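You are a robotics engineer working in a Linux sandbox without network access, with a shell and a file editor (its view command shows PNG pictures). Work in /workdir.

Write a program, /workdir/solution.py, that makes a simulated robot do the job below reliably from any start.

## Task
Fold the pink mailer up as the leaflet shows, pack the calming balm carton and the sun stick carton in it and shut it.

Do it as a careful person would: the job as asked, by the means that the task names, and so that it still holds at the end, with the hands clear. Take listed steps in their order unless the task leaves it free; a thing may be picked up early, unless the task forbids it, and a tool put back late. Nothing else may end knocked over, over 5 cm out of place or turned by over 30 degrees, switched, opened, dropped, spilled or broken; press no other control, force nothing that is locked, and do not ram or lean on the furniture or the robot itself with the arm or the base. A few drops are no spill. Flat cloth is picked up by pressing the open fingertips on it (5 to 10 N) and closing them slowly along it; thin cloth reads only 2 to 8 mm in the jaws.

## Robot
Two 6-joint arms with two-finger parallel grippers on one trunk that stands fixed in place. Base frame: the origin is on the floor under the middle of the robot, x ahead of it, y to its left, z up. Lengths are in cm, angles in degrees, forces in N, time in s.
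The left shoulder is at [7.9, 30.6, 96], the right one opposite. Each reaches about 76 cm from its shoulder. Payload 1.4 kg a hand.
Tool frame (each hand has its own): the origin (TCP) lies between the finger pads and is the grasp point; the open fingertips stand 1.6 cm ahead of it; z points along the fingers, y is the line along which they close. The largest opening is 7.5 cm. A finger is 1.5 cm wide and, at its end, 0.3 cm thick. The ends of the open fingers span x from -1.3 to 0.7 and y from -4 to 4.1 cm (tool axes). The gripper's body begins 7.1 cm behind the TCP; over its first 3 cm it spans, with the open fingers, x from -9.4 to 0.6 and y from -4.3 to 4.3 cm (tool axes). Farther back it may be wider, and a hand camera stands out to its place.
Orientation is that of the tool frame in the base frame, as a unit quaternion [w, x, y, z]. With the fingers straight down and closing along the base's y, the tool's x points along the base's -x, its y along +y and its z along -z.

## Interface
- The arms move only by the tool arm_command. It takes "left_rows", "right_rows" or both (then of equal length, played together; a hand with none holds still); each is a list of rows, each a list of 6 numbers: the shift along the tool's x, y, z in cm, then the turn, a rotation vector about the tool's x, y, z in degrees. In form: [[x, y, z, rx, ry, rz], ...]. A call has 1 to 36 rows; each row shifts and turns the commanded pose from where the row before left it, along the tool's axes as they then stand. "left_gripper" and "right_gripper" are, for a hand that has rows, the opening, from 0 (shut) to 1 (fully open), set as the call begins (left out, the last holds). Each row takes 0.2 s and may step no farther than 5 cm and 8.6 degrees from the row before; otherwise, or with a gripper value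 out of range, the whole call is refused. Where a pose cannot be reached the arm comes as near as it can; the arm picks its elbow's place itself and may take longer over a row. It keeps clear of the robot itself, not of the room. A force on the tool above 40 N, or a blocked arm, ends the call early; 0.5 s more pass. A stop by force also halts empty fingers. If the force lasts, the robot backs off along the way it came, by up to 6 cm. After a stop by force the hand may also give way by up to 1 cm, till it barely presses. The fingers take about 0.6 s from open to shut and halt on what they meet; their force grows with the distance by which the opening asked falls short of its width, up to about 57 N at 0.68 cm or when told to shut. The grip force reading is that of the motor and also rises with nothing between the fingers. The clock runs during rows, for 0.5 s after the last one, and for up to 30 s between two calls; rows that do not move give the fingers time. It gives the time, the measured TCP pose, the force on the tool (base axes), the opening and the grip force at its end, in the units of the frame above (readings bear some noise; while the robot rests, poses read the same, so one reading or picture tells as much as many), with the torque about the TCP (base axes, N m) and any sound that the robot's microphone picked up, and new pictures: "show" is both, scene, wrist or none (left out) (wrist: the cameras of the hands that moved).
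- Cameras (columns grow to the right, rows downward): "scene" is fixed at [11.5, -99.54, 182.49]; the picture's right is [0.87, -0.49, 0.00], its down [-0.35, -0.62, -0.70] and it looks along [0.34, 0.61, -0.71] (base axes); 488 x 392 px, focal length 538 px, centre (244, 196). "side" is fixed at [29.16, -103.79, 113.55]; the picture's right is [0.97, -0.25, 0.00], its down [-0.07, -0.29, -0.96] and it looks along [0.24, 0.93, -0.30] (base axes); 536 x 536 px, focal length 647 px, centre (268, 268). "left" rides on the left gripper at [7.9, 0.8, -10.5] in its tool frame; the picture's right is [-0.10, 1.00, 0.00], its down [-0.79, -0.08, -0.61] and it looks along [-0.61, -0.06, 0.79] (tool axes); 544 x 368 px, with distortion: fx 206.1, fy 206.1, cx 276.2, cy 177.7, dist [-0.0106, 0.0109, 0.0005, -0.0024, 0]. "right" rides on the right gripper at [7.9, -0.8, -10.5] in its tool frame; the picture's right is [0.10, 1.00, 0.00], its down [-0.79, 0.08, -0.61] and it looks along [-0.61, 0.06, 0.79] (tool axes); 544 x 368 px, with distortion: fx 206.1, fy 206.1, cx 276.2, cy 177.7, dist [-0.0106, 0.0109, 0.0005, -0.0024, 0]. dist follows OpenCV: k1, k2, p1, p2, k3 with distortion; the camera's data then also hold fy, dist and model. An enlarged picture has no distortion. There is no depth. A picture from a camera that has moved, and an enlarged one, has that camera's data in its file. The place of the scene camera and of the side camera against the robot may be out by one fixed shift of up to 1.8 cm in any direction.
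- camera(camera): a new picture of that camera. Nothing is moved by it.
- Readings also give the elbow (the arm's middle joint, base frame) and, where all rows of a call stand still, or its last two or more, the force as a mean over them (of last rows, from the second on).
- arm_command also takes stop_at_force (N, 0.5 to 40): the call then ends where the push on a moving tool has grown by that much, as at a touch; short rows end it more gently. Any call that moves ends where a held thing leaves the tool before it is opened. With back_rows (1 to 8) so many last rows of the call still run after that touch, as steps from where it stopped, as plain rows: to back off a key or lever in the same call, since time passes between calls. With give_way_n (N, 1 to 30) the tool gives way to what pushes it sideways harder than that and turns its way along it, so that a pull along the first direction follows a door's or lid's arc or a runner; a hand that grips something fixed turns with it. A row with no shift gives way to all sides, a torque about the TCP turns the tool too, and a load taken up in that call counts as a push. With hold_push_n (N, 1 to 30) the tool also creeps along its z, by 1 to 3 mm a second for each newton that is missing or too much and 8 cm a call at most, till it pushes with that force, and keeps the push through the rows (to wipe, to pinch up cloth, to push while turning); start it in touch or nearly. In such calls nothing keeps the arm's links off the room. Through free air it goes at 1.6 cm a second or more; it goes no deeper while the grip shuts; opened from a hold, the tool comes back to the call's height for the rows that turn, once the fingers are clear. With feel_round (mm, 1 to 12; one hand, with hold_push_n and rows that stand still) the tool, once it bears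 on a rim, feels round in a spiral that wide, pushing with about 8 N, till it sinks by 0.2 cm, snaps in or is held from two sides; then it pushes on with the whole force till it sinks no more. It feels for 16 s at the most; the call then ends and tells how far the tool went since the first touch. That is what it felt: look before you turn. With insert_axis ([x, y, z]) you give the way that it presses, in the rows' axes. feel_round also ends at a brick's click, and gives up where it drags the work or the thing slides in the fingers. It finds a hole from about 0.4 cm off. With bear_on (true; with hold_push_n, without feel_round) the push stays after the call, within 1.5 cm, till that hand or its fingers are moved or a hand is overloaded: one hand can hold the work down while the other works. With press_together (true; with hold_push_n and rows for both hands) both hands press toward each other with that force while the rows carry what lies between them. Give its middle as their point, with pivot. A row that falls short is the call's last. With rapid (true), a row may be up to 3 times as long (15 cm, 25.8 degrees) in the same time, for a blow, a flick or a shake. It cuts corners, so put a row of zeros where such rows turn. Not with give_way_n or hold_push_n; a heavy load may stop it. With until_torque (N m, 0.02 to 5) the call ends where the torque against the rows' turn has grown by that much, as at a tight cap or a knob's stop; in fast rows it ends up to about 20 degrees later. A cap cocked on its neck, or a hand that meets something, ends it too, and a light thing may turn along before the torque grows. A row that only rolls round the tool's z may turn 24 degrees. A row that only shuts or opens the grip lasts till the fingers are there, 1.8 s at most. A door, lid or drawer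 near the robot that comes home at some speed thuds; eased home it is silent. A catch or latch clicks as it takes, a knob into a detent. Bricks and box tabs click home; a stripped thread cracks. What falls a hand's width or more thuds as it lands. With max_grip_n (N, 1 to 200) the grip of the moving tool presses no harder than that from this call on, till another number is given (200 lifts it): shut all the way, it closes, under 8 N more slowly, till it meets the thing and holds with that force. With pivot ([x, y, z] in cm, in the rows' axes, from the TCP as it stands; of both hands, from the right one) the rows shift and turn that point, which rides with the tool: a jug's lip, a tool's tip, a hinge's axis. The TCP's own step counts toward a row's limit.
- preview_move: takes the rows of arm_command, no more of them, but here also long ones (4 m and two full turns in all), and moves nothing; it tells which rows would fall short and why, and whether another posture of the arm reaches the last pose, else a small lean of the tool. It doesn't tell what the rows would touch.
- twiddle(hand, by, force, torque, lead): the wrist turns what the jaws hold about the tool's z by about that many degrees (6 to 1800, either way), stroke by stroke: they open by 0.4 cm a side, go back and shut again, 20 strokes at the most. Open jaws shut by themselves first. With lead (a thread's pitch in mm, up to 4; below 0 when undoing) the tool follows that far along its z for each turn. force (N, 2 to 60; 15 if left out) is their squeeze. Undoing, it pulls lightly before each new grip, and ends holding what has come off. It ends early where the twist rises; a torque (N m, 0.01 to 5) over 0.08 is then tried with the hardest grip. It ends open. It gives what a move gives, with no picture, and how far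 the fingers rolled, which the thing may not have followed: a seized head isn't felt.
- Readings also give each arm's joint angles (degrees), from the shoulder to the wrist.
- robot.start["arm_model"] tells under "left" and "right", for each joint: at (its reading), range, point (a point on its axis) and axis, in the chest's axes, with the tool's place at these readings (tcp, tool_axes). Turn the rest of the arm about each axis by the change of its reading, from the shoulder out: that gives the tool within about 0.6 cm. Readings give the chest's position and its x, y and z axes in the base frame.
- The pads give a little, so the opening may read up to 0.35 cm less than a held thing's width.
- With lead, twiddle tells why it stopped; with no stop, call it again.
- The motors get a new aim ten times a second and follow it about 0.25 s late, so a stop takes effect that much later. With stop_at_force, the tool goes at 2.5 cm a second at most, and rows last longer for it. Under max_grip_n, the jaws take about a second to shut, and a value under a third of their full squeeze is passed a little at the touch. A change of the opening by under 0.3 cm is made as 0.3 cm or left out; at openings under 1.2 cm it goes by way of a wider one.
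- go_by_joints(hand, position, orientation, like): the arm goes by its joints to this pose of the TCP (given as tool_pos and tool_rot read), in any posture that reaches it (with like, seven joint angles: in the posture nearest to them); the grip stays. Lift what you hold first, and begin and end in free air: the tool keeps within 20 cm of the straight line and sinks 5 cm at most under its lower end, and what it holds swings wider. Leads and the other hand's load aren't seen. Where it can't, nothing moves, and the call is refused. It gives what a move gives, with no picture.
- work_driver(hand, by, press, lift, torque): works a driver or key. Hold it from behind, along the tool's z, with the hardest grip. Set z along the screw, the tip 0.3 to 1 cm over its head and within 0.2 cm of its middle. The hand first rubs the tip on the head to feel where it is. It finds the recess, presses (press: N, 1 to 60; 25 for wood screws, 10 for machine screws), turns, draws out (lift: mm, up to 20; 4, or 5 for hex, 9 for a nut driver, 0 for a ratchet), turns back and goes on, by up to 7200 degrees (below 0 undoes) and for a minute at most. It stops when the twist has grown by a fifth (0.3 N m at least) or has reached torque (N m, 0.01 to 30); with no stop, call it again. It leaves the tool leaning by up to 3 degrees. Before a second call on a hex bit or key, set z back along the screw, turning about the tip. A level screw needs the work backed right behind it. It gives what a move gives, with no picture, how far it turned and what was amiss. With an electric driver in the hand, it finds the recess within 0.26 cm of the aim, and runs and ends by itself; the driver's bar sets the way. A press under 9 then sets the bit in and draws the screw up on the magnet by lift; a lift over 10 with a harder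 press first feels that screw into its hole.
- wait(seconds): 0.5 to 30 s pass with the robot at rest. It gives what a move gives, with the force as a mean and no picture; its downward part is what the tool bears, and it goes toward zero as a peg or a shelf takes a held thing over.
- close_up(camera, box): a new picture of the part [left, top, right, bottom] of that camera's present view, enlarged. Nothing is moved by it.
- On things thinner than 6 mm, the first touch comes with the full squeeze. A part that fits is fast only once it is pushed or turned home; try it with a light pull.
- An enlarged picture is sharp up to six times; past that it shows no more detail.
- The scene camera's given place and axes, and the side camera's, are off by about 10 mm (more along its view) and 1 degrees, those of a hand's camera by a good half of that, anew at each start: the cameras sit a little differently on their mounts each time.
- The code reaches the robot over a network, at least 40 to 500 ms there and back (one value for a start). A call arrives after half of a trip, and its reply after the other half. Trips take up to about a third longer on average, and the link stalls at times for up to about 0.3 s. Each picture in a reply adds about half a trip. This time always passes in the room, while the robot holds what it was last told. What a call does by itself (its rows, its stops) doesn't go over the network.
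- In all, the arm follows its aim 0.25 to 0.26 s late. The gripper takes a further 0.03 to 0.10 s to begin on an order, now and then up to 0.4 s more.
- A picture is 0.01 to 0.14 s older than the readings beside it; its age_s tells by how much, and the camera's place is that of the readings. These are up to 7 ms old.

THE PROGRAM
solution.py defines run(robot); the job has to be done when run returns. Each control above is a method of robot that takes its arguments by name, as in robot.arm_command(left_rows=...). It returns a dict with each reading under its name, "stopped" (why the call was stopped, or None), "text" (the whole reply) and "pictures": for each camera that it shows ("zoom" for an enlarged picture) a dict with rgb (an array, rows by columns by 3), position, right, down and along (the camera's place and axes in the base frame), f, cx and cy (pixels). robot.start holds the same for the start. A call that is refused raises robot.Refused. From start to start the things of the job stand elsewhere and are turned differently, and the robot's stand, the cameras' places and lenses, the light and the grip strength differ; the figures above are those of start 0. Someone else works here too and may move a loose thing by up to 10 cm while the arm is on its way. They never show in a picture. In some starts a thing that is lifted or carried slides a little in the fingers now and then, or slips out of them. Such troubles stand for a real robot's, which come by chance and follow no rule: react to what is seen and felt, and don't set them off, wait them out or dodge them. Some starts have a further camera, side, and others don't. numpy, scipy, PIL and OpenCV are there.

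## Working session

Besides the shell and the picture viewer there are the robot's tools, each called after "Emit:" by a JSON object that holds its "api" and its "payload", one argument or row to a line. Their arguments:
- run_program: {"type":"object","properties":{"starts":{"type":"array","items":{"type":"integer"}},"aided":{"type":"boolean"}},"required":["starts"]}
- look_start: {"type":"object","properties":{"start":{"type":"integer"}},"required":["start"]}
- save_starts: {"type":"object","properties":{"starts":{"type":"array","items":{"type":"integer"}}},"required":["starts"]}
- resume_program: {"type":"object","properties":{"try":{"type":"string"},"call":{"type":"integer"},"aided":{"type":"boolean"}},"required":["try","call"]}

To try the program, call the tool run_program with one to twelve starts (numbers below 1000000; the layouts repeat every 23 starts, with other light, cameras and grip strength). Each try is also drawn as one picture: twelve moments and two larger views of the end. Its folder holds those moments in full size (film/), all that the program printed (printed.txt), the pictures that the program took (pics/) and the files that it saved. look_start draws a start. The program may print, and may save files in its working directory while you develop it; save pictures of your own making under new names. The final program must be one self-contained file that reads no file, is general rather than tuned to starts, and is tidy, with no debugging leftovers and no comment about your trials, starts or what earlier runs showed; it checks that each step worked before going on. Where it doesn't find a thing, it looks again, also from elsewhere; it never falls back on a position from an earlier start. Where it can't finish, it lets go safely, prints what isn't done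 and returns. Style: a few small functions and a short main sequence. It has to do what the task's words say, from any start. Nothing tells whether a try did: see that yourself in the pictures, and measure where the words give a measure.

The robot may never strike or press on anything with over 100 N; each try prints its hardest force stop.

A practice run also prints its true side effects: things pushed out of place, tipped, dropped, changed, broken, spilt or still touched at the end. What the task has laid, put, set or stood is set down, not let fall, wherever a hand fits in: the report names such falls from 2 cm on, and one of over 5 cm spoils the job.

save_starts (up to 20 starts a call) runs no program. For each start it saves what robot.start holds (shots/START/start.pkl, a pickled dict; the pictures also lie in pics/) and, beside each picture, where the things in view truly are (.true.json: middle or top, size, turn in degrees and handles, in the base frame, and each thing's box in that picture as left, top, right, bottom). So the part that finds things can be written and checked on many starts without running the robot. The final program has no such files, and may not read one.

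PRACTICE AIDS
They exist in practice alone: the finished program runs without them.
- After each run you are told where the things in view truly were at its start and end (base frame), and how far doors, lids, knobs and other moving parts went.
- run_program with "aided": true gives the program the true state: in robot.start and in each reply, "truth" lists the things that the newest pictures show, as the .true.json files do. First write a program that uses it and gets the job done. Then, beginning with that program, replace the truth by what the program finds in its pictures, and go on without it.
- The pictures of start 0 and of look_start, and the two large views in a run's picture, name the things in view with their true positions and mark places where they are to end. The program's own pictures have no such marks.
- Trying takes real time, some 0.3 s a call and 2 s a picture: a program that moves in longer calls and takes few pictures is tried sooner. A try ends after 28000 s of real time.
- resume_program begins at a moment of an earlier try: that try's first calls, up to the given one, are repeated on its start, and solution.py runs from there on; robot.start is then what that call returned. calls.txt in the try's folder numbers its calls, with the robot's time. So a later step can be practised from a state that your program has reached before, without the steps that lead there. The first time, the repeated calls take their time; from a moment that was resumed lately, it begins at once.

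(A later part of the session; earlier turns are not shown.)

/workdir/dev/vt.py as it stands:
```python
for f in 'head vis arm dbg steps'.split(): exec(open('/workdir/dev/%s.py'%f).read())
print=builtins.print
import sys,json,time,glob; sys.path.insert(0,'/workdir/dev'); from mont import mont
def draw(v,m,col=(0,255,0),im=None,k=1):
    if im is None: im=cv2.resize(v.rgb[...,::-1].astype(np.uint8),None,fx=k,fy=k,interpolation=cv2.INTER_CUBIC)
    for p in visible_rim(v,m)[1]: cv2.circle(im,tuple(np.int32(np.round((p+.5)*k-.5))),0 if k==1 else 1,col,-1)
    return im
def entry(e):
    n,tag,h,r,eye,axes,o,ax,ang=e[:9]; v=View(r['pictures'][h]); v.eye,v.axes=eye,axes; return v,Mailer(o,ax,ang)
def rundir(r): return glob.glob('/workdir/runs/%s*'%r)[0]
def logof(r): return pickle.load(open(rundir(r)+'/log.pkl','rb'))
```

```bash
cd /workdir && cat dev/head.py dev/arm.py dev/doc.py
```

```text
import contextlib
import itertools
import re

import cv2
import numpy as np
from numpy.linalg import norm
from scipy.optimize import least_squares
from scipy.spatial.transform import Rotation

A = np.array
TABLE = 74.
UP = A([0, 0, 1.])


def sin(a):
    return np.sin(np.radians(a))


def cos(a):
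    return np.cos(np.radians(a))


def rv(vector):
    """Rotation matrix of a rotation vector in degrees."""
    return Rotation.from_rotvec(np.radians(vector)).as_matrix()


def vr(matrix):
    return np.degrees(Rotation.from_matrix(matrix).as_rotvec())


def Rz(a):
    return rv([0, 0, a])


def heading(axes):
    return np.degrees(np.arctan2(axes[1, 0], axes[0, 0]))


def angle_about(axis, a, b):
    return np.degrees(np.arctan2(np.cross(a, b) @ axis, a @ b))


def wrap(a, period=360):
    return (a + period / 2) % period - period / 2


class Trouble(Exception):
    """A step that did not work."""




# ---------------------------------------------------------------- the hands
TIP = A([.05, 0, 1.85])                                 # end of the shut fingers, tool axes
CAMERA = A([10.3, 0, -11.4])                            # outer edge of the hand's camera, tool axes
CROSSBAR = (.6, 0, -7.1)                                # edge of the gripper's body, tool axes
OPEN = 7.5
DOWN = A([[0, -1, 0], [-1, 0, 0], [0, 0, -1.]])         # fingers down, camera toward the robot
STIFFNESS = (75, 75, 75, 10, 10, 10)                    # N m / rad, from the shoulder to the wrist
ROOM = Mailer([0, 0, TABLE], Rz(-90))                   # x to the robot's right, y ahead


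class Cell:
    """The robot, its last readings and what is known of the mailer."""

    def __init__(self, robot):
        self.robot, self.reading, self.mailer, self.clicks = robot, robot.start, None, 0
        self.hands = self.left, self.right = Hand(self, 'left'), Hand(self, 'right')

    def frame(self):
        """The mailer's axes, turned by quarters till y points away from the robot."""
        quarters = round(wrap(-90 - heading(self.mailer.axes)) / 90)
        return Mailer(self.mailer.origin, self.mailer.axes @ Rz(90 * quarters))

    def bend(self, angles):
        self.mailer = self.mailer.bent(angles)

    def move(self, ways, grip=None, step=3., turn=7., misses=25, **options):
        """Takes hands through equally long lists of poses; poses just out of reach are passed by."""
        ways = fill_in(ways, step, turn)
        if grip is not None:
            options.update({hand.name + '_gripper': grip / OPEN for hand in ways})
        while any(ways.values()):
            filled = fill_in(ways, step, turn)
            rows = {hand.name + '_rows': hand.rows(way[:36]) for hand, way in filled.items()}
            self.reading = self.robot.arm_command(**rows, **options)
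            self.clicks += ''.join(re.findall('heard.*', self.reading['text'])).count('click')
            short = (re.search(r'out of reach.*?row (\d+)', self.reading['text'])
                     or re.search(r'row (\d+).*held thing left', self.reading['stopped'] or ''))
            if short or self.reading['stopped']:
                for hand in self.hands if self.reading['stopped'] else ways:
                    hand.aim = hand.read()
                misses -= 1
                if not short or not misses:
                    raise Trouble(self.reading['stopped'] or 'a pose is out of reach')
            done = int(short[1]) if short else 36
            ways = {hand: way[max(done - len(filled[hand]) + len(way), 1):] for hand, way in ways.items()}


def fill_in(ways, step, turn):
    """The same ways in steps no longer than these, the hands keeping time with each other."""
    filled, last = {hand: [] for hand in ways}, [hand.aim for hand in ways]
    for goals in zip(*ways.values()):
        legs = [(q - p, vr(R.T @ S)) for (p, R), (q, S) in zip(last, goals)]
        count = int(max(max(norm(shift) / step, norm(twist) / turn) for shift, twist in legs)) + 1
        for hand, (p, R), (shift, twist) in zip(ways, last, legs):
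            filled[hand] += [(p + t * shift, R @ rv(t * twist)) for t in np.arange(1, count + 1) / count]
        last = goals
    return filled


class Hand:
    """Places are given for the right hand; the left hand mirrors them."""

    def __init__(self, cell, name):
        self.cell, self.name, self.side = cell, name, 1 if name == 'right' else -1
        self.aim = self.read()
        self.mount, self.skew, self.lift = np.zeros(3), np.eye(3), 0.     # errors of camera and readings
        self.verticals = []                                               # as read and as seen, tool axes

    @property
    def other(self):
        return self.cell.left if self.side > 0 else self.cell.right

    def read(self):
        w, *xyz = self.cell.reading[self.name + '_tool_rot']
        return A(self.cell.reading[self.name + '_tool_pos'], float), Rotation.from_quat([*xyz, w]).as_matrix()

    def width(self):
        return self.cell.reading[self.name + '_grip_width']

    def squeeze(self):
        return self.cell.reading[self.name + '_finger_force']

    def force(self):
        return A(self.cell.reading[self.name + '_ft_force'])

    def true(self):
        """The tool's pose, corrected by what the camera has shown."""
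        p, R = self.read()
        return p + R @ TIP + self.lift * UP - R @ self.skew @ TIP, R @ self.skew

    def where(self, point=TIP):
        (p, R), frame = self.true(), self.cell.frame()
        return (p + R @ (A(point) * [1, self.side, 1]) - frame.origin) @ frame.axes * [self.side, 1, 1]

    def joints(self, p, R):
        """A point on each joint's axis and its direction, with the tool at this pose."""
        hub = A([6, -30 * self.side, 96.])
        wrist = p - R @ [4.4, 0, 16.6]
        out = (wrist - hub) * [1, 1, 0] / norm((wrist - hub)[:2])
        across = np.cross(UP, out)
        link = R[:, 2] - across * (across @ R[:, 2])
        link /= norm(link)
        shoulder, forearm_end = hub + 2 * out, wrist - 7.4 * link
        span = forearm_end - shoulder
        bend = np.arccos(np.clip((span @ span + 26.4 ** 2 - 25.2 ** 2) / (2 * 26.4 * norm(span)), -1, 1))
        elbow = shoulder + 26.4 * rv(-np.degrees(bend) * across) @ span / norm(span)
        return [(hub, UP), (shoulder, across), (elbow, across), (forearm_end, across),
                (wrist, np.cross(across, link)), (wrist, R[:, 2])]

    def slack(self, p, R):
        """How far a pose lies within the arm's reach, its joints' ranges and the room before the robot."""
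        _, (shoulder, across), (elbow, _), (forearm_end, _), (wrist, bend_axis), _ = self.joints(p, R)
        flex = angle_about(across, forearm_end - elbow, wrist - forearm_end) - 13.76
        roll, camera = angle_about(R[:, 2], bend_axis, R[:, 0]), p + R @ CAMERA
        return min(51.6 - norm(forearm_end - shoulder), (88 - abs(flex)) / 4, (118 - abs(roll)) / 4,
                   max(camera[0] - 22, camera[2] - 92))

    def pose(self, x, y, z, lean=0, pitch=0, spin=0, point=TIP, push=(0, 0, 0), frame=None):
        """The aim that puts a point of the fingers at this place, pushing there with this force.
        The hand leans to its own side by lean and toward the robot by pitch."""
        frame = frame or self.cell.frame()
        axes, point = frame.axes * [self.side, 1, 1], A(point) * [1, self.side, 1]
        R = axes @ rv([pitch, 0, 0]) @ rv([0, lean, 0]) @ Rz(spin) @ DOWN * [1, self.side, 1]
        tip = frame.origin + axes @ [x, y, z] - self.lift * UP + R @ (TIP - point)
        R = R @ self.skew.T
        shift, twist = np.zeros(3), np.zeros(3)
        for (on, axis), k in zip(self.joints(tip - R @ TIP, R), STIFFNESS):
            give = axis @ np.cross(tip + R @ (point - TIP) - on, axes @ push) / 100 / k
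            shift, twist = shift + give * np.cross(axis, tip - on), twist + give * axis
        R = rv(np.degrees(twist)) @ R
        return tip + shift - R @ TIP, R

    def above(self, height):
        p, R = self.read()
        return p + height * UP, R

    def rows(self, way):
        starts, self.aim = [self.aim, *way], way[-1]
        return [[float(v) for v in (*R.T @ (q - p), *vr(R.T @ S))] for (p, R), (q, S) in zip(starts, way)]

    def move(self, *way, **options):
        self.cell.move({self: way}, **options)

    def press(self, pose, force, push=0):
        """Pushes down till this force is felt; pose gives the aim for a push."""
        felt = self.force()[2] if push else 0
        for _ in range(8):
            push += np.clip((force - felt) / 1.8, -6, 6)
            self.move(pose((0, 0, -push)), step=.7)
            felt = self.force()[2]
            if abs(felt - force) < 3:
                break
        if VERB[0] or abs(felt - force) > 3: print('   press', round(push), round(felt))  #D
        return push

    def trace(self, way, limit, tries=2):
        """Goes through places (arguments of pose, and a grip), making up for what the soft arm lags.
        Ends where the push grows beyond the limit, and tells how many places it has passed."""
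        lead = np.zeros(3)
        for passed, (at, facing, point, push, grip) in enumerate(way):
            for _ in range(tries):
                self.move(self.pose(*(at + lead), *facing, point, push), step=1.5, grip=grip)
                if norm(self.force()) > limit:
                    return passed
                lag = at - self.where(point) + .08 * A(push)
                lead += .7 * lag
                lead *= 3.5 / max(norm(lead), 3.5)
                if norm(lag) < .5:
                    break
            traced(self, passed, way, lead)  #D
        return len(way)

    def view(self):
        """A picture from the hand's camera, with the camera where it truly is."""
        view = View(self.cell.robot.camera(camera=self.name)['pictures'][self.name])
        (p, R), (q, S) = self.read(), self.true()
        view.eye = q + S @ R.T @ (view.eye + self.mount @ view.axes - p)
        view.axes = view.axes @ R @ S.T
        return view

    def mount_error(self):
        """The camera's true place on the hand follows from where it sees the open fingertips."""
        view, (p, R), half = self.view(), self.true(), self.width() / 2 + .15
        tips = p + A([[.65, -half, 1.6], [.65, half, 1.6]]) @ R.T
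        pixels = fingertips(view, view.project(tips))
        return np.zeros(3) if pixels is None else view.axes @ (eye_from_tips(view, tips, pixels) - view.eye)

    def adopt(self, seen):
        """Takes the mailer as seen; any tilt or height of it is an error of this hand's readings."""
        (p, R), read = self.true(), self.read()[1]
        self.verticals.append((read.T @ UP, R.T @ seen.axes[:, 2]))
        pairs = A([*zip(np.eye(3), np.eye(3)), *self.verticals[-40:]])
        weights = [.02] * 3 + [1] * (len(pairs) - 4) + [300]
        self.skew = Rotation.align_vectors(pairs[:, 0], pairs[:, 1], weights)[0].as_matrix()
        tip, level = p + R @ TIP, read @ self.skew @ R.T
        origin = tip + level @ (seen.origin - tip)
        self.lift += TABLE - origin[2]
        self.cell.mailer = Mailer([*origin[:2], TABLE], Rz(heading(level @ seen.axes)), seen.angles)

    def look(self, *free, view=None):
        """Sees where the mailer lies now, and how these creases stand."""
        view = view or self.view()
        seen, found = locate(view, self.cell.mailer, free)
        if found < .6:
            elsewhere = search(view, self.cell.mailer, 12, np.arange(-24, 25, 8))
            seen, found = elsewhere if elsewhere[1] > max(found + .1, .6) else (seen, found)
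        looked(self, view, seen, found)  #D
        if found < .4:
            raise Trouble('the mailer is not to be seen')
        self.adopt(seen)

    def gauge(self, ranges):
        """The angles of creases, each of which may be anywhere in its range."""
        view = self.view()
        for _ in range(2):
            seen = locate(view, self.cell.mailer)[0]
            for name, (low, high) in ranges.items():
                seen = max((seen.bent({name: a}) for a in np.arange(low, high + 1, 3.)),
                           key=lambda mailer: agreement(view, mailer))
            self.cell.bend(seen.angles)
        self.look(*ranges, view=view)
        gauged(self, ranges)  #D
        return self.cell.mailer.angles

    def choose(self, *shapes):
        """Which of these sets of angles the mailer has."""
        view = self.view()
        scores = [agreement(view, locate(view, self.cell.mailer.bent(shape))[0]) for shape in shapes]
        print('   choose', A(scores))  #D
        self.cell.bend(shapes[np.argmax(scores)])
        self.look(view=view)
        return shapes[np.argmax(scores)]
"""Folds the pink mailer, packs the calming balm and the sun stick in it and shuts it.

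The hand cameras fit a model of the blank, hinged at its creases, to their pictures. That tells where
the mailer lies, how each crease stands and by how much the arms' readings are off. A crease springs
back by about half, so each fold is made well past its goal. Each step looks at its result and is done
anew if it has not worked. Lengths are in cm, angles in degrees and forces in N.
"""
```

```bash
cd /workdir && sed -n 238,402p dev/steps.py
```

```text
    helper, hand = front_and_lid_hands(cell)
    cell.move({hand: [hand.pose(31, -1, 10, 9)], helper: [helper.pose(-8, -1, 13, 42)]})
    pin(helper, -16.3, -1, 42, 28)
    peel(hand, 'tuck', 22.91, 28.55, -1)
    helper.move(helper.above(1), helper.pose(-14, -1, 12, 42), helper.pose(1, 1.5, 13, 22))


def crease_back(cell):
    helper, hand = front_and_lid_hands(cell)
    pin(helper, 1.8, 1.5, 22, 22)
    if cell.mailer.angles['back'] < 45:
        slide_under(hand, 28.55, -1)
        hand.move(*[hand.pose(x, -2.5, z, 55, 8) for x, z in ((24, 1.4), (19.5, 2.2), (17, 6), (14, 7))], step=1.5)
    else:
        hand.move(hand.pose(27, -2.5, 9, 50, 8), hand.pose(20, -2.5, 5.6, 55, 8), grip=0)
    hand.move(*[hand.pose(x, -2.5, z, 55, 8, push=(-2, 0, 1.5)) for x, z in ((11, 5.6), (9, 4.4))], step=1.5)
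    overbend(hand, (68, 84, 100, 112, 123, 133, 143, 150, 156, 160), 5.45, 31, 12)
    cell.move({helper: [helper.above(1), helper.pose(2.5, 1, 10, 22), helper.pose(16, -7, 16, 15)],
               hand: [hand.aim, hand.pose(24, -4, 6, 50), hand.pose(30, -8, 16, 15)]}, step=2)
    cell.bend({'back': 85, 'lid': -25, 'left back ear': -30, 'right back ear': -30})
    angles = helper.gauge({'back': (0, 105), 'lid': (-50, 20), 'tuck': (-10, 50),
                           'left back ear': (-60, 10), 'right back ear': (-60, 10)})
    allnow(cell)  #D
    if angles['back'] < 86:
        raise Trouble('the back wall does not stay up')


# ---------------------------------------------------------------- holding the box by its front wall
BENCH = A([41., 0, TABLE])                              # where the box stands, its front to the robot
BESIDE = (19, -5, 12, 30, 12)                           # where a hand has a good view of its side
TCP = (0, 0, 0)


def on_front_wall(hand, mailer, x, lean, up=0, out=0, press=0):
    return hand.pose(x, -5.65 - out, 4.3 + up, lean, 0, 90, TCP, (0, 0, -press), mailer)


def check_card(hand):
    if not .1 < hand.width() < .7:
        print('   width', hand.width())  #D
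        raise Trouble('the card is not in the hand')


def grip_wall(hand, way):
    hand.move(*way, step=1.5, grip=OPEN)
    hand.move(*[way[-1]] * 3, grip=0, max_grip_n=200)
    check_card(hand)


def bring_to_bench(hand, x, lean):
    """Grips the front wall and sets the box on its place, facing the robot."""
    cell = hand.cell
    start = cell.mailer
    out = min(3 / np.tan(np.radians(start.angles['front'])), 2.5)
    grip_wall(hand, [on_front_wall(hand, start, x, lean, up, out) for up in (8, 5, 0)])
    hand.move(on_front_wall(hand, start, x, lean), step=1.5)
    turn = wrap(-90 - heading(start.axes))
    way = [Mailer(start.origin + t * (BENCH - start.origin), Rz(t * turn) @ start.axes, start.angles)
           for t in np.linspace(0, 1, 7)]
    cell.mailer = way[-1]
    hand.move(*[on_front_wall(hand, mailer, x, lean, 1.2) for mailer in way],
              on_front_wall(hand, cell.mailer, x, lean), step=1.5, turn=4)
    check_card(hand)


def let_go(hand):
    """Opens the hand and draws it back along its fingers."""
    p, R = hand.read()
    hand.move((p, R), grip=5)
    hand.move((p - 8 * R[:, 2], R), step=2)
    go_home([hand])


def face_robot(cell):
    hand = front_and_lid_hands(cell)[1]
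    go_home([hand.other], STATIONS[1])
    hand.move(hand.pose(22, -8, 26, 10, 20), hand.pose(0, -9, 25, 0, 25),
              on_front_wall(hand, cell.mailer, 0, 30, 9, 1))
    hand.look('front')
    bring_to_bench(hand, 0, 30)
    let_go(hand)
    hand.look('front', 'back', 'lid')


def hold(hand):
    """Holds the box down by its front wall, from the hand's own side."""
    hand.move(hand.pose(*BESIDE), grip=0)
    hand.gauge({'front': (57, 93), 'lid': (-45, 15)})
    hand.move(hand.pose(14, -6, 14, 36, 5, 75), grip=OPEN)
    bring_to_bench(hand, 3, 47)
    hand.move(on_front_wall(hand, hand.cell.mailer, 3, 47, press=8), step=1)
    hand.cell.bend({'front': 90})
    peek(hand, 'held', TCP)  #D


def right_back_wall(hand):
    """Leaves the front wall to pull the back wall upright by its ear, and takes the front wall again."""
    def on_ear(x, y, z, pitch=0):
        return hand.pose(x, y, z, 42, pitch, -90, TCP)
    mailer = hand.cell.mailer
    way = [on_front_wall(hand, mailer, 5, 49, 0, .5), on_front_wall(hand, mailer, 10, 47, 6, .5),
           hand.pose(19, -3, 14, 40, 5, 45), hand.pose(21, 2, 13, 40, 5, -45), on_ear(17, 8.2, 10)]
    hand.move(hand.above(0), grip=OPEN)
    grip_wall(hand, [*way[1:], on_ear(11.8, 8.2, 4.3), on_ear(11.6, 6.5, 4.3)])
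    hand.move(on_ear(11.6, 5.4, 4, 5), step=.5, turn=2)
    hand.move(hand.above(0), grip=OPEN)
    grip_wall(hand, way[::-1])
    hand.move(on_front_wall(hand, mailer, 5, 49, press=8), step=.5, turn=2)
    hand.cell.bend({'back': 90, hand.name + ' back ear': -12})


# ---------------------------------------------------------------- ears and side walls
def outside(name, x, y, angles):
    """The place just outside a panel at this point of the flat blank, and the way into the panel."""
    turn, shift = (part[NAMES.index(name)] for part in Mailer([0, 0, 0], np.eye(3), angles).frames())
    return turn @ [x, y, -.6] + shift, turn[:, 2]


def see_side(hand):
    ranges = {'back': (45, 100), 'lid': (-50, 20),
              hand.name + ' back ear': (-60, 110), hand.name + ' front ear': (-30, 110)}
    if hand.cell.mailer.angles[hand.name + ' outer']:
        ranges = {hand.name + ' outer': (0, 50), hand.name + ' top': (0, 70), **ranges}
    hand.move(hand.pose(*BESIDE), grip=0)
    return hand.gauge(ranges)


def fold_ear(hand, wall):
    """Swings an ear in and on, nearly against its wall, for it springs back by half."""
    end, angles = 1 if wall == 'back' else -1, hand.cell.mailer.angles

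    def at(angle, radius=3.6, push=2., up=0):
        place, into = outside(f'right {wall} ear', 8.48 + radius, 8.4 * end, {**angles, f'right {wall} ear': angle})
        facing = (50, np.interp(angle, (0, 60), (0, 10)), -30) if wall == 'front' else [
            np.interp(angle, (0, 60, 110, 160), k) for k in ((50, 45, 45, 36), (0, 45, 45, 40), (0, -50, -50, -58))]
        return hand.pose(*place[:2], max(place[2], 2.2) + up, *facing, push=push * into)
    start = np.clip(angles[f'{hand.name} {wall} ear'] - 25, -60, 0)
    hand.move(at(start + 15, 7.5, 0, 4), at(start, 6.3 if end > 0 else 4.8, 0), step=2)
    hand.move(*[at(angle) for angle in np.arange(start + 25, 91, 15)], step=1.5)
    peek(hand, 'e90')  #D
    hand.move(*[at(angle) for angle in range(105, 166, 12)], step=1.5)
    peek(hand, 'e160')  #D
    hand.move(*[at(angle, push=0) for angle in range(150, 59, -15)], at(60, 7, 0, 7), step=2)
    hand.cell.bend({f'{hand.name} {wall} ear': 85})


def fold_ears(hand):
    """An ear that is left standing out would jam the side flap."""
    for enough in (80, 80, 80, 80, 76, 72, 68):
        angles = see_side(hand)
        wall = next((wall for wall in ('back', 'front') if angles[f'{hand.name} {wall} ear'] < enough), None)
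        if not wall:
            return
        fold_ear(hand, wall)
    raise Trouble('the ears do not stay in')


def raise_side(hand):
    """Gets a finger under the side flap while the other hand lifts the box, and sets the flap upright."""
    holder, outer = hand.other, hand.name + ' outer'
    if hand.cell.mailer.angles[hand.name + ' inner'] > 30:
        return hand.move(*[hand.pose(x, -3.8, z, 55, 28, point=(.05, -3.7, 1.85))
                           for x, z in ((24, 6), (18, 2), (12, 3))], step=1.5, grip=7.4)
    hand.move(hand.pose(25, -3.8, 8, 55, 18), hand.pose(24, -3.8, 2, 55, 18), grip=0)
    down = holder.aim
```

```bash
cd /workdir && cat dev/dbg.py; cat dev/rl.sh; cat dev/lv.py; cat dev/b.py; ls runs | tail -12
```

```text
import pickle,sys,traceback
np.set_printoptions(precision=1, suppress=True, linewidth=200)
LOG=[]; SEEN={}; SNAPS={}; COUNT={}; VERB=[0]; RESUME=None; STOP=None; BASE=0
SH={'front wall':'F','back wall':'B','lid':'L','tuck flap':'T'}
ORDER='F B L T lG rG lFE rFE lBE rBE lO lW lI rO rW rI'.split()
LONG={'F':'front','B':'back','L':'lid','T':'tuck'}
for s,n in(('l','left '),('r','right ')): LONG.update({s+k:n+v for k,v in dict(G='wing',FE='front ear',BE='back ear',O='outer',W='top',I='inner').items()})
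SHORT={v:k for k,v in LONG.items()}
def short(n):
    n=n[12:]
    if n in SH: return SH[n]
    s,r=n.split(' ',1); return s[0]+{'front ear':'FE','back ear':'BE','outer wall':'O','wall top':'W','inner wall':'I','lid wing':'G'}[r]
def thing(r,n):
    t=[t for t in r.get('truth') or [] if t['name']==n]; return t[0] if t else None
def now(r): return {short(t['name']):t['now'] for t in r.get('truth') or [] if 'now' in t}
def state(r):
    d=now(r); m=thing(r,'pink mailer'); o=''
    if m:
        k=(*m['centre'][:2],m['yaw'],m.get('tilt') or 0)
        if np.abs(A(k)-SEEN.get('m',0)).max()>.45: o='M%.1f,%.1f y%.0f t%.0f '%k; SEEN['m']=k
    o+=' '.join('%s=%.0f'%(k,d[k]) for k in ORDER if k in d and abs(d[k]-SEEN.get(k,0))>1.5)
    SEEN.update({k:v for k,v in d.items() if abs(v-SEEN.get(k,0))>1.5}); return '# '+o if o else ''
class Spy:
    def __init__(s,r): s.r=r; s.start=r.start; s.Refused=r.Refused; s.n=BASE; s.pic=r.start; s.angles={LONG[k]:v for k,v in now(r.start).items()}
    def __getattr__(s,k):
        def f(**a):
            r=getattr(s.r,k)(**a); s.n+=1; t=r.get('text','')
            if r.get('pictures'): s.pic=r; s.angles.update({LONG[k]:v for k,v in now(r).items()})
            bad=[l[:5]+l[l.find('('):] for l in t.split('\n') if 'out of reach' in l]
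            if r.get('stopped') or bad: print('  !!',s.n,where_from(),(r.get('stopped') or '')[:100],bad)
            for l in t.split('\n'):
                if 'sound' in l or 'hear' in l or 'click' in l: print('  ~',s.n,l[:120])
            return r
        return f
def where_from():
    return [f.name for f in traceback.extract_stack() if f.name not in('f','where_from','move','look','looked','gauge','gauged','trace','traced','peek','view')][-1]
def log(h,tag,view,m): LOG.append((h.cell.robot.n,tag,h.name,{**h.cell.robot.pic,'text':''},view.eye,view.axes,m.origin,m.axes,dict(m.angles),dict(h.cell.robot.angles)))
def looked(h,view,seen,q):
    r=h.cell.robot; tag=where_from(); log(h,tag,view,seen); st=state(r.pic); t=thing(r.pic,'pink mailer')
    dev=(norm(seen.origin-h.cell.mailer.origin),np.degrees(np.arccos(min(seen.axes[2,2],1))))
    wrong=' '.join('%s~%.0f'%(SHORT[k],seen.angles[k]) for k in r.angles if abs(r.angles[k]-seen.angles[k])>9)
    if st or q<.65 or VERB[0] or dev[1]>2.5: print(r.n,tag,h.name[0],'q%.2f d%.1f,%.0f'%(q,*dev),wrong,st)
def gauged(h,names): print('   gauge',*['%s %.0f(%.0f)'%(SHORT[n],h.cell.mailer.angles[n],h.cell.robot.angles.get(n,999)) for n in names])
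def traced(h,i,way,lead):
    if VERB[0]>1 or (VERB[0] and i==len(way)-1): peek(h,'t%d'%i,way[i][2],'want %s lead %s'%(A(way[i][0]),lead))
def peek(h,tag='',point=TIP,more='',scene=False):
    c=h.cell; v=h.view(); g=c.mailer.bent(c.robot.angles); m,q=fit(v,g,doubt=(1.,2.)); p,R=h.true(); log(h,tag,v,m)
    k=c.mailer.axes.T@c.frame().axes; at=(p+R@(A(point)*[1,h.side,1])-m.origin)@m.axes@k*[h.side,1,1]
    print(c.robot.n,tag,h.name[0],at,more,'F',(h.force()@c.frame().axes*[h.side,1,1]).round().astype(int),state(c.robot.pic))
    if scene: c.robot.camera(camera=scene if isinstance(scene,str) else 'scene')
def allnow(c,tag=''):
    d={}
    for cam in ('scene','left','right'): d.update(now(c.robot.camera(camera=cam)))
    print(c.robot.n,tag,'t=%.0f'%c.reading['time'],' '.join('%s=%.0f'%(k,d[k]) for k in ORDER if k in d and abs(d[k])>1.5),state(c.robot.pic)[:22])
def dump(): pickle.dump(LOG,open('log.pkl','wb')); pickle.dump(SNAPS,open('snap.pkl','wb'))
class Halt(BaseException): pass
import builtins; TEXT=[]; BRIEF=[]; MAXFAIL=3
def print(*a): TEXT.append(' '.join(map(str,a)))
def failed(c,step,t):
    BRIEF.append('%s@%d:%s'%(step.__name__,c.robot.n,str(t)[:45])); print('  FAILED',[(f.name,f.lineno) for f in traceback.extract_tb(t.__traceback__)][1:]); allnow(c)
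    if len(BRIEF)>=MAXFAIL: raise Halt
def checkpoint(c,step,sub=0):
    """True: skip this step (it lies before the resume point)."""
    global RESUME
    if sub: key='%s.%d'%(step.__name__,COUNT['close_side'])
    else: COUNT[step.__name__]=k=COUNT.get(step.__name__,0)+1; key='%s.%d'%(step.__name__,k)
    if not RESUME:
        while key in SNAPS: key+='+'
    if RESUME:
        c.mailer=ROOM; name,_,num=RESUME['key'].rstrip('+').partition('.')
        if key=='close_side.'+num and name in('hold','fold_ears','raise_side','roll_side','latch_side'): return False
        if key!=RESUME['key'].rstrip('+'): return True
        s=RESUME; RESUME=None; c.reading=s['reading']; c.mailer=s['mailer'] and Mailer(*s['mailer']); c.robot.angles=s['angles']; SEEN.update(s['seen'])
        for h in c.hands: h.__dict__.update(s[h.name])
    m=c.mailer; SNAPS[key]=dict(key=key,n=c.robot.n,reading={k:v for k,v in c.reading.items() if k.startswith(('left_','right_','time'))},mailer=m and (m.origin,m.axes,dict(m.angles)),angles=dict(c.robot.angles),seen=dict(SEEN),
        **{h.name:{k:(list(v) if isinstance(v,list) else v) for k,v in h.__dict__.items() if k!='cell'} for h in c.hands})
    print('==',key,c.robot.n,'t%.0f'%c.reading['time'])
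    if key==STOP: raise Halt
def substep(f):
    def g(h,*a):
        if sys._getframe(1).f_code.co_name=='close_side' and checkpoint(h.cell,f,1): return
        return f(h,*a)
    return g
def debugged(main):
    for n in ('hold','fold_ears','raise_side','roll_side','latch_side'): globals()[n]=substep(globals()[n])
    def run(robot):
        try: main(Spy(robot))
        except Halt: pass
        except Exception: print(*[(f.name,f.lineno) for f in traceback.extract_tb(sys.exc_info()[2])][2:],repr(sys.exc_info()[1])[:200])
        finally:
            dump(); open('log.txt','w').write('\n'.join(TEXT)+'\n')
            builtins.print(*(TEXT if VERB[0] else BRIEF+TEXT[-2:]),sep='\n')
    return run
def saw_carton(h,name,view,c,miss,lean,pitch):
    t=thing(h.cell.robot.pic,name+' carton'); log(h,'carton',view,h.cell.mailer)
    if not(t and c): return print(h.cell.robot.n,name,'miss',miss)
    e=(c.origin[:2]-t['centre'][:2],wrap(heading(c.axes)-t['yaw'],180))
    if miss>.3 or abs(e[1])>4 or norm(e[0])>1 or VERB[0]: print(h.cell.robot.n,name[:3],'miss %.2f err'%miss,e[0],'%.0f'%e[1],(lean,pitch))
def pk(hand,tag):
    R=hand.cell.frame().axes.T@hand.true()[1]
    peek(hand,tag,CROSSBAR,'w%.2f g%.0f p%.0f r%.0f'%(hand.width(),hand.squeeze(),np.degrees(np.arctan2(R[1,2],-R[2,2])),np.degrees(np.arcsin(R[2,1]))))
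#!/bin/bash
# rl.sh RUN FROM TO : compact log
sed -n "/== $2/,/== $3/p" /workdir/runs/$1/log.txt | grep -v -e ' e90 ' -e ' e160 ' -e ' lifted ' -e ' under ' | sed 's/; the commanded.*//; s/  */ /g' | cut -c1-${4:-150}
# python3 dev/lv.py [+] RUN:n ... -> m0.png
exec(open('/workdir/dev/vt.py').read())
ims=[]
for a in sys.argv[1:]:
    if ':' not in a: continue
    r,n=a.split(':')
    for e in logof(r):
        if str(e[0]) in n.split(','):
            v,m=entry(e); im=draw(v,m) if '+' in sys.argv else v.rgb[...,::-1].astype(np.uint8).copy(); cv2.putText(im,'%d %s'%e[:2],(4,16),0,.6,(0,255,255),2); ims.append(im)
mont(ims,'/workdir/m0.png',min(3,len(ims)),.8 if len(ims)>2 else 1)
# python3 dev/b.py [final] [stop=key] [from=RUN/key] [verb=n] [extra=file]
import sys,glob,pickle,re
o=dict((a+'=').split('=')[:2] for a in sys.argv[1:]); rd=lambda f:open('/workdir/dev/%s.py'%f).read()
if 'final' in o:
    s=''.join(map(rd,('doc','head','vis','arm','steps'))); s=''.join(l for l in s.splitlines(True) if not l.rstrip().endswith('#D'))
else:
    s=''.join(map(rd,('head','vis','arm','dbg','steps')))+(rd(o['extra']) if 'extra' in o else '')+'\nrun=debugged(run); STOP=%r; VERB[0]=%s\n'%(o.get('stop'),o.get('verb',0))
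    if 'from' in o:
        run,key,*new=o['from'].split('/'); d=glob.glob('/workdir/runs/%s*'%run)[0]; snap=pickle.load(open(d+'/snap.pkl','rb'))[key]; snap['key']=(new or [key])[0]
        s+='RESUME=pickle.loads(%r); BASE=RESUME["n"]\n'%pickle.dumps(snap); print('resume',d.split('/')[-1],snap['n'])
open('/workdir/solution.py','w').write(s); exec(s,{}); print(s.count('\n'),'lines')
097_start41
098_start45
099_start69
099_start70
099_start71
099_start72
099_start73
099_start74
099_start75
099_start76
099_start77
099_start78
```

```bash
cd /workdir && sed -n 402,445p dev/steps.py; echo -------; dev/rl.sh 099_start72 park.1 lay_sideways.1; dev/rl.sh 099_start72 pack.1 xxx; cat runs/099_start72/printed.txt | head -30; ls runs/099_start72
```

```text
    down = holder.aim
    holder.move(on_front_wall(holder, hand.cell.mailer, 3, 55, 2.8), step=1, turn=3)
    peek(hand, 'lifted')  #D
    hand.move(hand.pose(23.5, -3.8, 1, 55, 18), hand.pose(19.5, -3.8, 1, 55, 18, push=(-1, 0, 0)), step=1.5)
    holder.move(down, step=1, turn=3)
    peek(hand, 'under')  #D
    hand.trace([([8.83, -1, 0] + behind(a, r, .45), (55, 28, 0), TIP, (-2 * sin(a), 0, 2 * cos(a)), 0)
                for a, r in ((20, 10.5), (45, 9), (70, 8), (90, 7.4))], 16)
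    hand.cell.bend(side_wall(hand, 78, 6, 3))
    if hand.gauge({outer: (0, 90), hand.name + ' top': (0, 110)})[outer] < 50:
        raise Trouble('the side flap does not come up')


def roll_side(hand):
    """Rolls the inner wall over the ears with one finger, while the other keeps the outer wall upright."""
    def cup(angle, lean, grip):
        at = A([8.83 - .69 * sin(angle / 2) - 4.5 * sin(angle) + .2 * cos(angle), -1,
                6.45 + .69 * cos(angle / 2) + 4.5 * cos(angle) + .2 * sin(angle)])
        return at, (lean, 28, 0), (.05, grip / 2, 1.85), (-2.5 * cos(angle), 0, -2.5 * sin(angle)), grip
    hand.trace([cup(*k) for k in ((28, 55, 7.4), (44, 52, 7.4), (60, 45, 7), (75, 38, 6.6), (90, 28, 6.2),
                                  (105, 20, 5.8), (120, 14, 5.3), (135, 10, 4.6), (150, 6, 3.7))], 16)


def astride(hand, z, rock=0, y=3, pitch=48, point=(0, 0, 1.85), push=(0, 0, 0)):
    """The fingers on both sides of the doubled wall, so slanted that the gripper's crossbar can bear on it."""
    mailer = hand.cell.mailer
    wall = Mailer(mailer.origin + mailer.axes @ [8.48 * hand.side, 0, 4], mailer.axes @ rv([0, rock * hand.side, 0]))
    return hand.pose(0, y, z - 4, 0, pitch, 0, point, push, wall)


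def pinch_side(hand):
    """Shuts the fingers on the doubled wall. Rocking them then draws its tabs off the floor, where they jam."""
    for rock, squeeze in ((0, 12), (-8, 30), (-10, 30), (-12, 40), (-12, 40)):
        hand.move(astride(hand, 2.6, rock), grip=3.2, step=1, max_grip_n=200)
        hand.move(*[hand.aim] * 5, grip=0, max_grip_n=squeeze)
        hand.move(astride(hand, 3.4, -rock / 3), astride(hand, 3.2), step=1, turn=2)
        pk(hand, 'pinched')  #D
        if hand.width() < 1.1 and ease_pinch(hand):
            return
    raise Trouble('the side wall does not close up')


def ease_pinch(hand):
    """Grips anew, just firmly enough to keep the tabs over their slots; tells whether the wall is still closed up."""
-------
== park.1 13 t11
== park.2 29 t36
== lay_sideways.1 43 t61
== pack.1 424 t603
431 cal miss 0.19 err [ 0.4 -1. ] 0 (0, 25)
 !! 436 pick_up stopped in row 2 (left hand): the held thing left the tool
pack: the calming balm carton is not in the hand
 FAILED [('pack', 1237), ('put_in', 1200), ('pick_up', 776), ('check_held', 782)]
439 t=623 F=91 B=90 L=-33 T=22 rFE=90 rBE=90 lO=90 rO=90 rW=93 rI=86 
449 find_mailer l q0.75 d1.3,3 
456 cal miss 0.20 err [ 0.4 -1. ] 1 (0, 25)
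 in hand [ 0. -0.1 0. ] 0.1855792602781305 4.12
465 set l [3.1 0. 1.4] F [ 2 -2 2] 
 packed at [-2.8 -0.1] 2626
== pack.2 470 t670
 packed at [65.5 47.8] 179
 !! 485 put_in stopped in row 24 (right hand): the held thing left the tool
pack: the sun stick carton is not in the hand
 FAILED [('pack', 1237), ('put_in', 1206), ('check_held', 782)]
489 t=699 F=91 B=90 L=-33 rFE=90 rBE=90 lO=90 lW=92 lI=87 rO=90 rW=93 rI=86 
499 find_mailer l q0.73 d1.8,3 
 packed at [16.2 -1.6] 2108
 !! 512 put_in stopped in row 11 (right hand): the held thing left the tool
pack: the sun stick carton is not in the hand
 FAILED [('pack', 1237), ('put_in', 1206), ('check_held', 782)]
516 t=733 F=91 B=90 L=-33 rFE=90 rBE=90 lO=90 lW=92 lI=87 rO=90 rW=93 rI=86 
pack@436:the calming balm carton is not in the hand
pack@486:the sun stick carton is not in the hand
pack@513:the sun stick carton is not in the hand
  FAILED [('pack', 1237), ('put_in', 1206), ('check_held', 782)]
516  t=733 F=91 B=90 L=-33 rFE=90 rBE=90 lO=90 lW=92 lI=87 rO=90 rW=93 rI=86 
calls.txt
film
film.png
log.pkl
log.txt
pics
printed.txt
snap.pkl
solution.py
```

```bash
cd /workdir && for s in 69 70 77; do echo "##### $s"; grep -n -B4 -A6 -i "not in the hand\|left the\|held thing" runs/099_start$s/log.txt | cut -c1-200 | head -40; done
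```

```text
##### 69
5-== find_mailer.1 9 t9
6-13 find_mailer l q0.67 d3.6,2  # M47.3,-17.9 y-102 t0 
7-== park.1 13 t10
8-19 cal miss 0.24 err [ 1.  -1.3] 1 (0, 40)
9:  !! 25 park stopped in row 1 (left hand): the held thing left the tool; the commanded pose is now the measured o []
10:park: the calming balm carton is not in the hand
11-  FAILED [('park', 794), ('check_held', 782)]
12-30  t=35  
13-40 find_mailer l q0.62 d2.5,0  
14-45 cal miss 0.37 err [ 0.3 -1. ] 5 (0, 40)
15-== park.2 55 t73
16-63 sun miss 0.09 err [ 0.7 -0. ] 4 (0, -10)
--
65-   gauge rO 77(76) rW 5(4)
66-== roll_side.1 270 t419
67-== latch_side.1 281 t432
68-286 pinched r [ 8.5 -4.2  8.1] w0.92 g10 p49 r-0 F [0 1 1] # M41.4,0.7 y-92 t0 rBE=90 rO=90 rW=69 rI=111
69:  !! 288 ease_pinch stopped in row 4 (right hand): the held thing left the tool; the commanded pose is now the measured  []
70-290 eased r [ 8.3 -3.8  7.6] w1.27 g3 p49 r-0 F [0 0 2] # rI=107
71:  !! 292 ease_pinch stopped in row 2 (right hand): the held thing left the tool; the commanded pose is now the measured  []
72-294 eased r [ 8.4 -3.8  7.5] w0.98 g2 p49 r-0 F [1 0 1] # rI=110
73:  !! 307 press stopped in row 2 (right hand): the held thing left the tool; the commanded pose is now the measured  []
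74-  ~ 307 heard: click, click
75-  !! 308 press stopped in row 16 (right hand): the force on the tool passed its limit at 40 N (the readings are fro []
76-   choose [376.4 329.8]
77-314 choose r q0.88 d0.7,1 lBE~-12 # M41.8,1.2 y-94 t0 F=90 B=91 lFE=1 rW=91 rI=88
78-== close_side.2 315 t502
79-== hold.2 315 t502
--
97-== roll_side.2 354 t562
98-== latch_side.2 365 t574
99-370 pinched l [ 7.9 -4.5  9.3] w2.09 g12 p48 r-1 F [-1 -1  3] # lO=90 lW=98 lI=61
100-374 pinched l [ 8.2 -4.2  9.3] w0.87 g26 p49 r-2 F [0 0 0] # lW=68 lI=112
101:  !! 376 ease_pinch stopped in row 3 (left hand): the held thing left the tool; the commanded pose is now the measured o []
102-378 eased l [ 8.1 -4.4  8.6] w1.04 g7 p49 r-1 F [ 0 -1  1] # M41.0,-0.9 y-91 t0 lI=110
103-  ~ 380 heard: click, click
104-382 pressed 18 l [ 8.  -3.5  6.5] w1.05 g8 p48 r1 F [ 1 -7 26] # lW=94 lI=87
105-384 opened l [ 6.7 -3.7  6.4] w4.21 g0 p48 r3 F [-3 -1 14] # lI=85
106-386 seated l [ 6.8 -3.7  6.3] w4.26 g0 p48 r3 F [-1 -2 23] 
107-   choose [292.7 254.7]
##### 70
4- [ 0.2 -0.1  1.2 -0.2  0.2 -0.1]]
5-== find_mailer.1 9 t10
6-13 find_mailer l q0.58 d2.6,3  # M50.6,-15.2 y-16 t0 
7-== park.1 13 t12
8:  !! 23 park stopped in row 13 (left hand): the held thing left the tool; the commanded pose is now the measured  []
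9:park: the calming balm carton is not in the hand
10-  FAILED [('park', 794), ('check_held', 782)]
11-27  t=34  
12-35 find_mailer l q0.59 d0.9,0  
13-== park.2 49 t67
14-== lay_sideways.1 65 t92
15-70 stroke r q0.82 d1.6,1  # M44.2,-7.9 y-13 t0 
--
74-== roll_side.1 276 t452
75-== latch_side.1 287 t467
76-292 pinched r [ 7.8 -4.8  8.1] w2.31 g9 p48 r-0 F [ 0 -1 -1] # M41.3,0.9 y-88 t0 B=86 rBE=89 rO=89 rW=96 rI=66
77-296 pinched r [ 8.8 -4.3  8.3] w0.85 g28 p48 r-1 F [ 3 -1 -1] # rW=67 rI=113
78:  !! 298 ease_pinch stopped in row 2 (right hand): the held thing left the tool; the commanded pose is now the measured  []
79-300 eased r [ 8.5 -4.4  7.6] w1.02 g2 p48 r-1 F [ 1 -1  1] # rW=79 rI=100
80-  ~ 309 heard: click, click
81-314 pressed 14 r [ 8.4 -4.   7.1] w1.02 g3 p48 r-2 F [  6 -10  27] # M40.8,1.3 y-88 t0 B=91 lBE=-10 rW=91 rI=90
82-316 opened r [ 6.9 -4.2  7.1] w4.22 g0 p48 r-4 F [-2 -6 18] # M40.8,1.3 y-87 t0 rW=92 rI=88
83-318 seated r [ 6.8 -4.1  7.1] w4.25 g1 p48 r-4 F [ 1 -6 23] 
84-   choose [391.1 352.2]
--
102-365 raise_side l q0.87 d1.6,1  # M40.7,-1.1 y-93 t0 lO=81
103-   gauge lO 81(81) lW 4(4)
104-== roll_side.2 365 t610
105-== latch_side.2 381 t629
106:  !! 382 latch_side stopped in row 2 (left hand): the held thing left the tool; the commanded pose is now the measured o []
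107-387 pinched l [ 9.  -5.   8.5] w2.35 g8 p47 r1 F [2 0 0] # M41.4,-1.3 y-93 t0 lO=90 lW=99 lI=61
108-391 pinched l [ 9.4 -4.5  8.9] w0.88 g26 p47 r2 F [ 3 -1  1] # M41.4,-1.4 y-92 t0 lW=69 lI=111
109-394 eased l [ 9.6 -4.2  7.6] w1.09 g8 p48 r1 F [ 3 -1  4] # M41.4,-1.4 y-93 t0 
110-397 eased l [ 9.6 -4.   7.7] w1.09 g7 p48 r1 F [ 3 -1  3] 
111:  !! 399 ease_pinch stopped in row 3 (left hand): the held thing left the tool; the commanded pose is now the measured o []
112-401 eased l [ 9.6 -4.   7.7] w0.95 g7 p48 r2 F [3 0 2] 
113-  ~ 402 heard: click, click
114-405 pressed 18 l [ 9.  -3.7  6.5] w0.99 g9 p48 r4 F [ 6 -7 26] # lW=91 lI=90
115-407 opened l [ 7.9 -3.7  6.4] w4.18 g0 p48 r4 F [ 0 -1 17] # lI=87
116-  !! 408 press  ['left (row 3: the arm would meet the other arm; short by 0.5 cm and 1.0 degrees)']
##### 77
52-== roll_side.1 214 t349
53-== latch_side.1 225 t362
54-230 pinched r [ 7.9 -5.3  8.7] w2.17 g10 p48 r0 F [ 1 -1 -1] # M41.7,0.8 y-87 t0 B=86 rO=90 rW=97 rI=64
55-234 pinched r [ 8.3 -5.   9. ] w0.86 g27 p48 r0 F [ 2 -1  0] # rW=64 rI=115
56:  !! 236 ease_pinch stopped in row 2 (right hand): the held thing left the tool; the commanded pose is now the measured  []
57-238 eased r [ 8.3 -4.3  7.9] w1.01 g2 p49 r0 F [ 1 -2  1] # F=88 rW=76 rI=104
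58-  ~ 249 heard: click, click
59-252 pressed 16 r [ 8.3 -4.3  6.7] w1.03 g2 p46 r-2 F [ 2 -9 28] # B=91 lBE=-13 rW=92 rI=88
60-254 opened r [ 7.4 -4.4  6.8] w4.20 g0 p47 r-3 F [-2 -4 15] # rI=86
61-256 seated r [ 6.7 -4.3  6.6] w4.24 g1 p47 r-4 F [ 1 -7 25] # rW=95
62-   choose [355. 323.]
--
82-== roll_side.2 303 t502
83-== latch_side.2 314 t517
84-319 pinched l [ 8.9 -4.6  8.2] w2.38 g11 p48 r1 F [ 0  0 -1] # M41.6,-0.3 y-91 t0 B=89 lO=90 lW=98 lI=62
85-323 pinched l [ 8.7 -4.7  8.4] w0.87 g29 p48 r2 F [1 1 0] # M41.7,-0.4 y-90 t0 lW=68 lI=112
86:  !! 325 ease_pinch stopped in row 2 (left hand): the held thing left the tool; the commanded pose is now the measured o []
87:  !! 326 ease_pinch stopped in row 4 (left hand): the held thing left the tool; the commanded pose is now the measured o []
88-328 eased l [ 9.5 -3.9  7.3] w0.99 g5 p48 r2 F [1 1 1] # lW=73 lI=107
89-  ~ 329 heard: click, click
90-332 pressed 15 l [ 9.4 -4.1  7. ] w1.01 g5 p48 r4 F [ 5 -8 26] # lW=90 lI=90
91-334 opened l [ 8.2 -4.2  7.2] w4.18 g0 p49 r4 F [-2 -3 16] # lI=89
92-336 seated l [ 7.9 -4.3  7.1] w4.22 g1 p49 r5 F [ 1 -4 25] 
93-   choose [302.7 264.4]
--
98-== pack.2 364 t598
99-   packed at [120.7 120.5] 847
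100-371 sun miss 0.07 err [ 0.5 -1. ] -3 (0, 25)
101-373 sun miss 0.06 err [0.5 1.2] -1 (0, 25)
102:pack: the sun stick carton is not in the hand
103-  FAILED [('pack', 1237), ('put_in', 1200), ('pick_up', 776), ('check_held', 782)]
104-379  t=620 F=91 B=89 L=-33 T=15 lFE=90 lBE=90 lO=90 lW=91 lI=88 rO=90 
105-   packed at [107.4  97.2] 996
106-396 sun miss 0.08 err [ 0.5 -1.2] -3 (0, 25)
107-   in hand [ 0.  -0.2  0. ] 0.08475691259322744 3.57
108-405 set r [ 3.3 -0.1  1.3]  F [-1  0 -1] 
```

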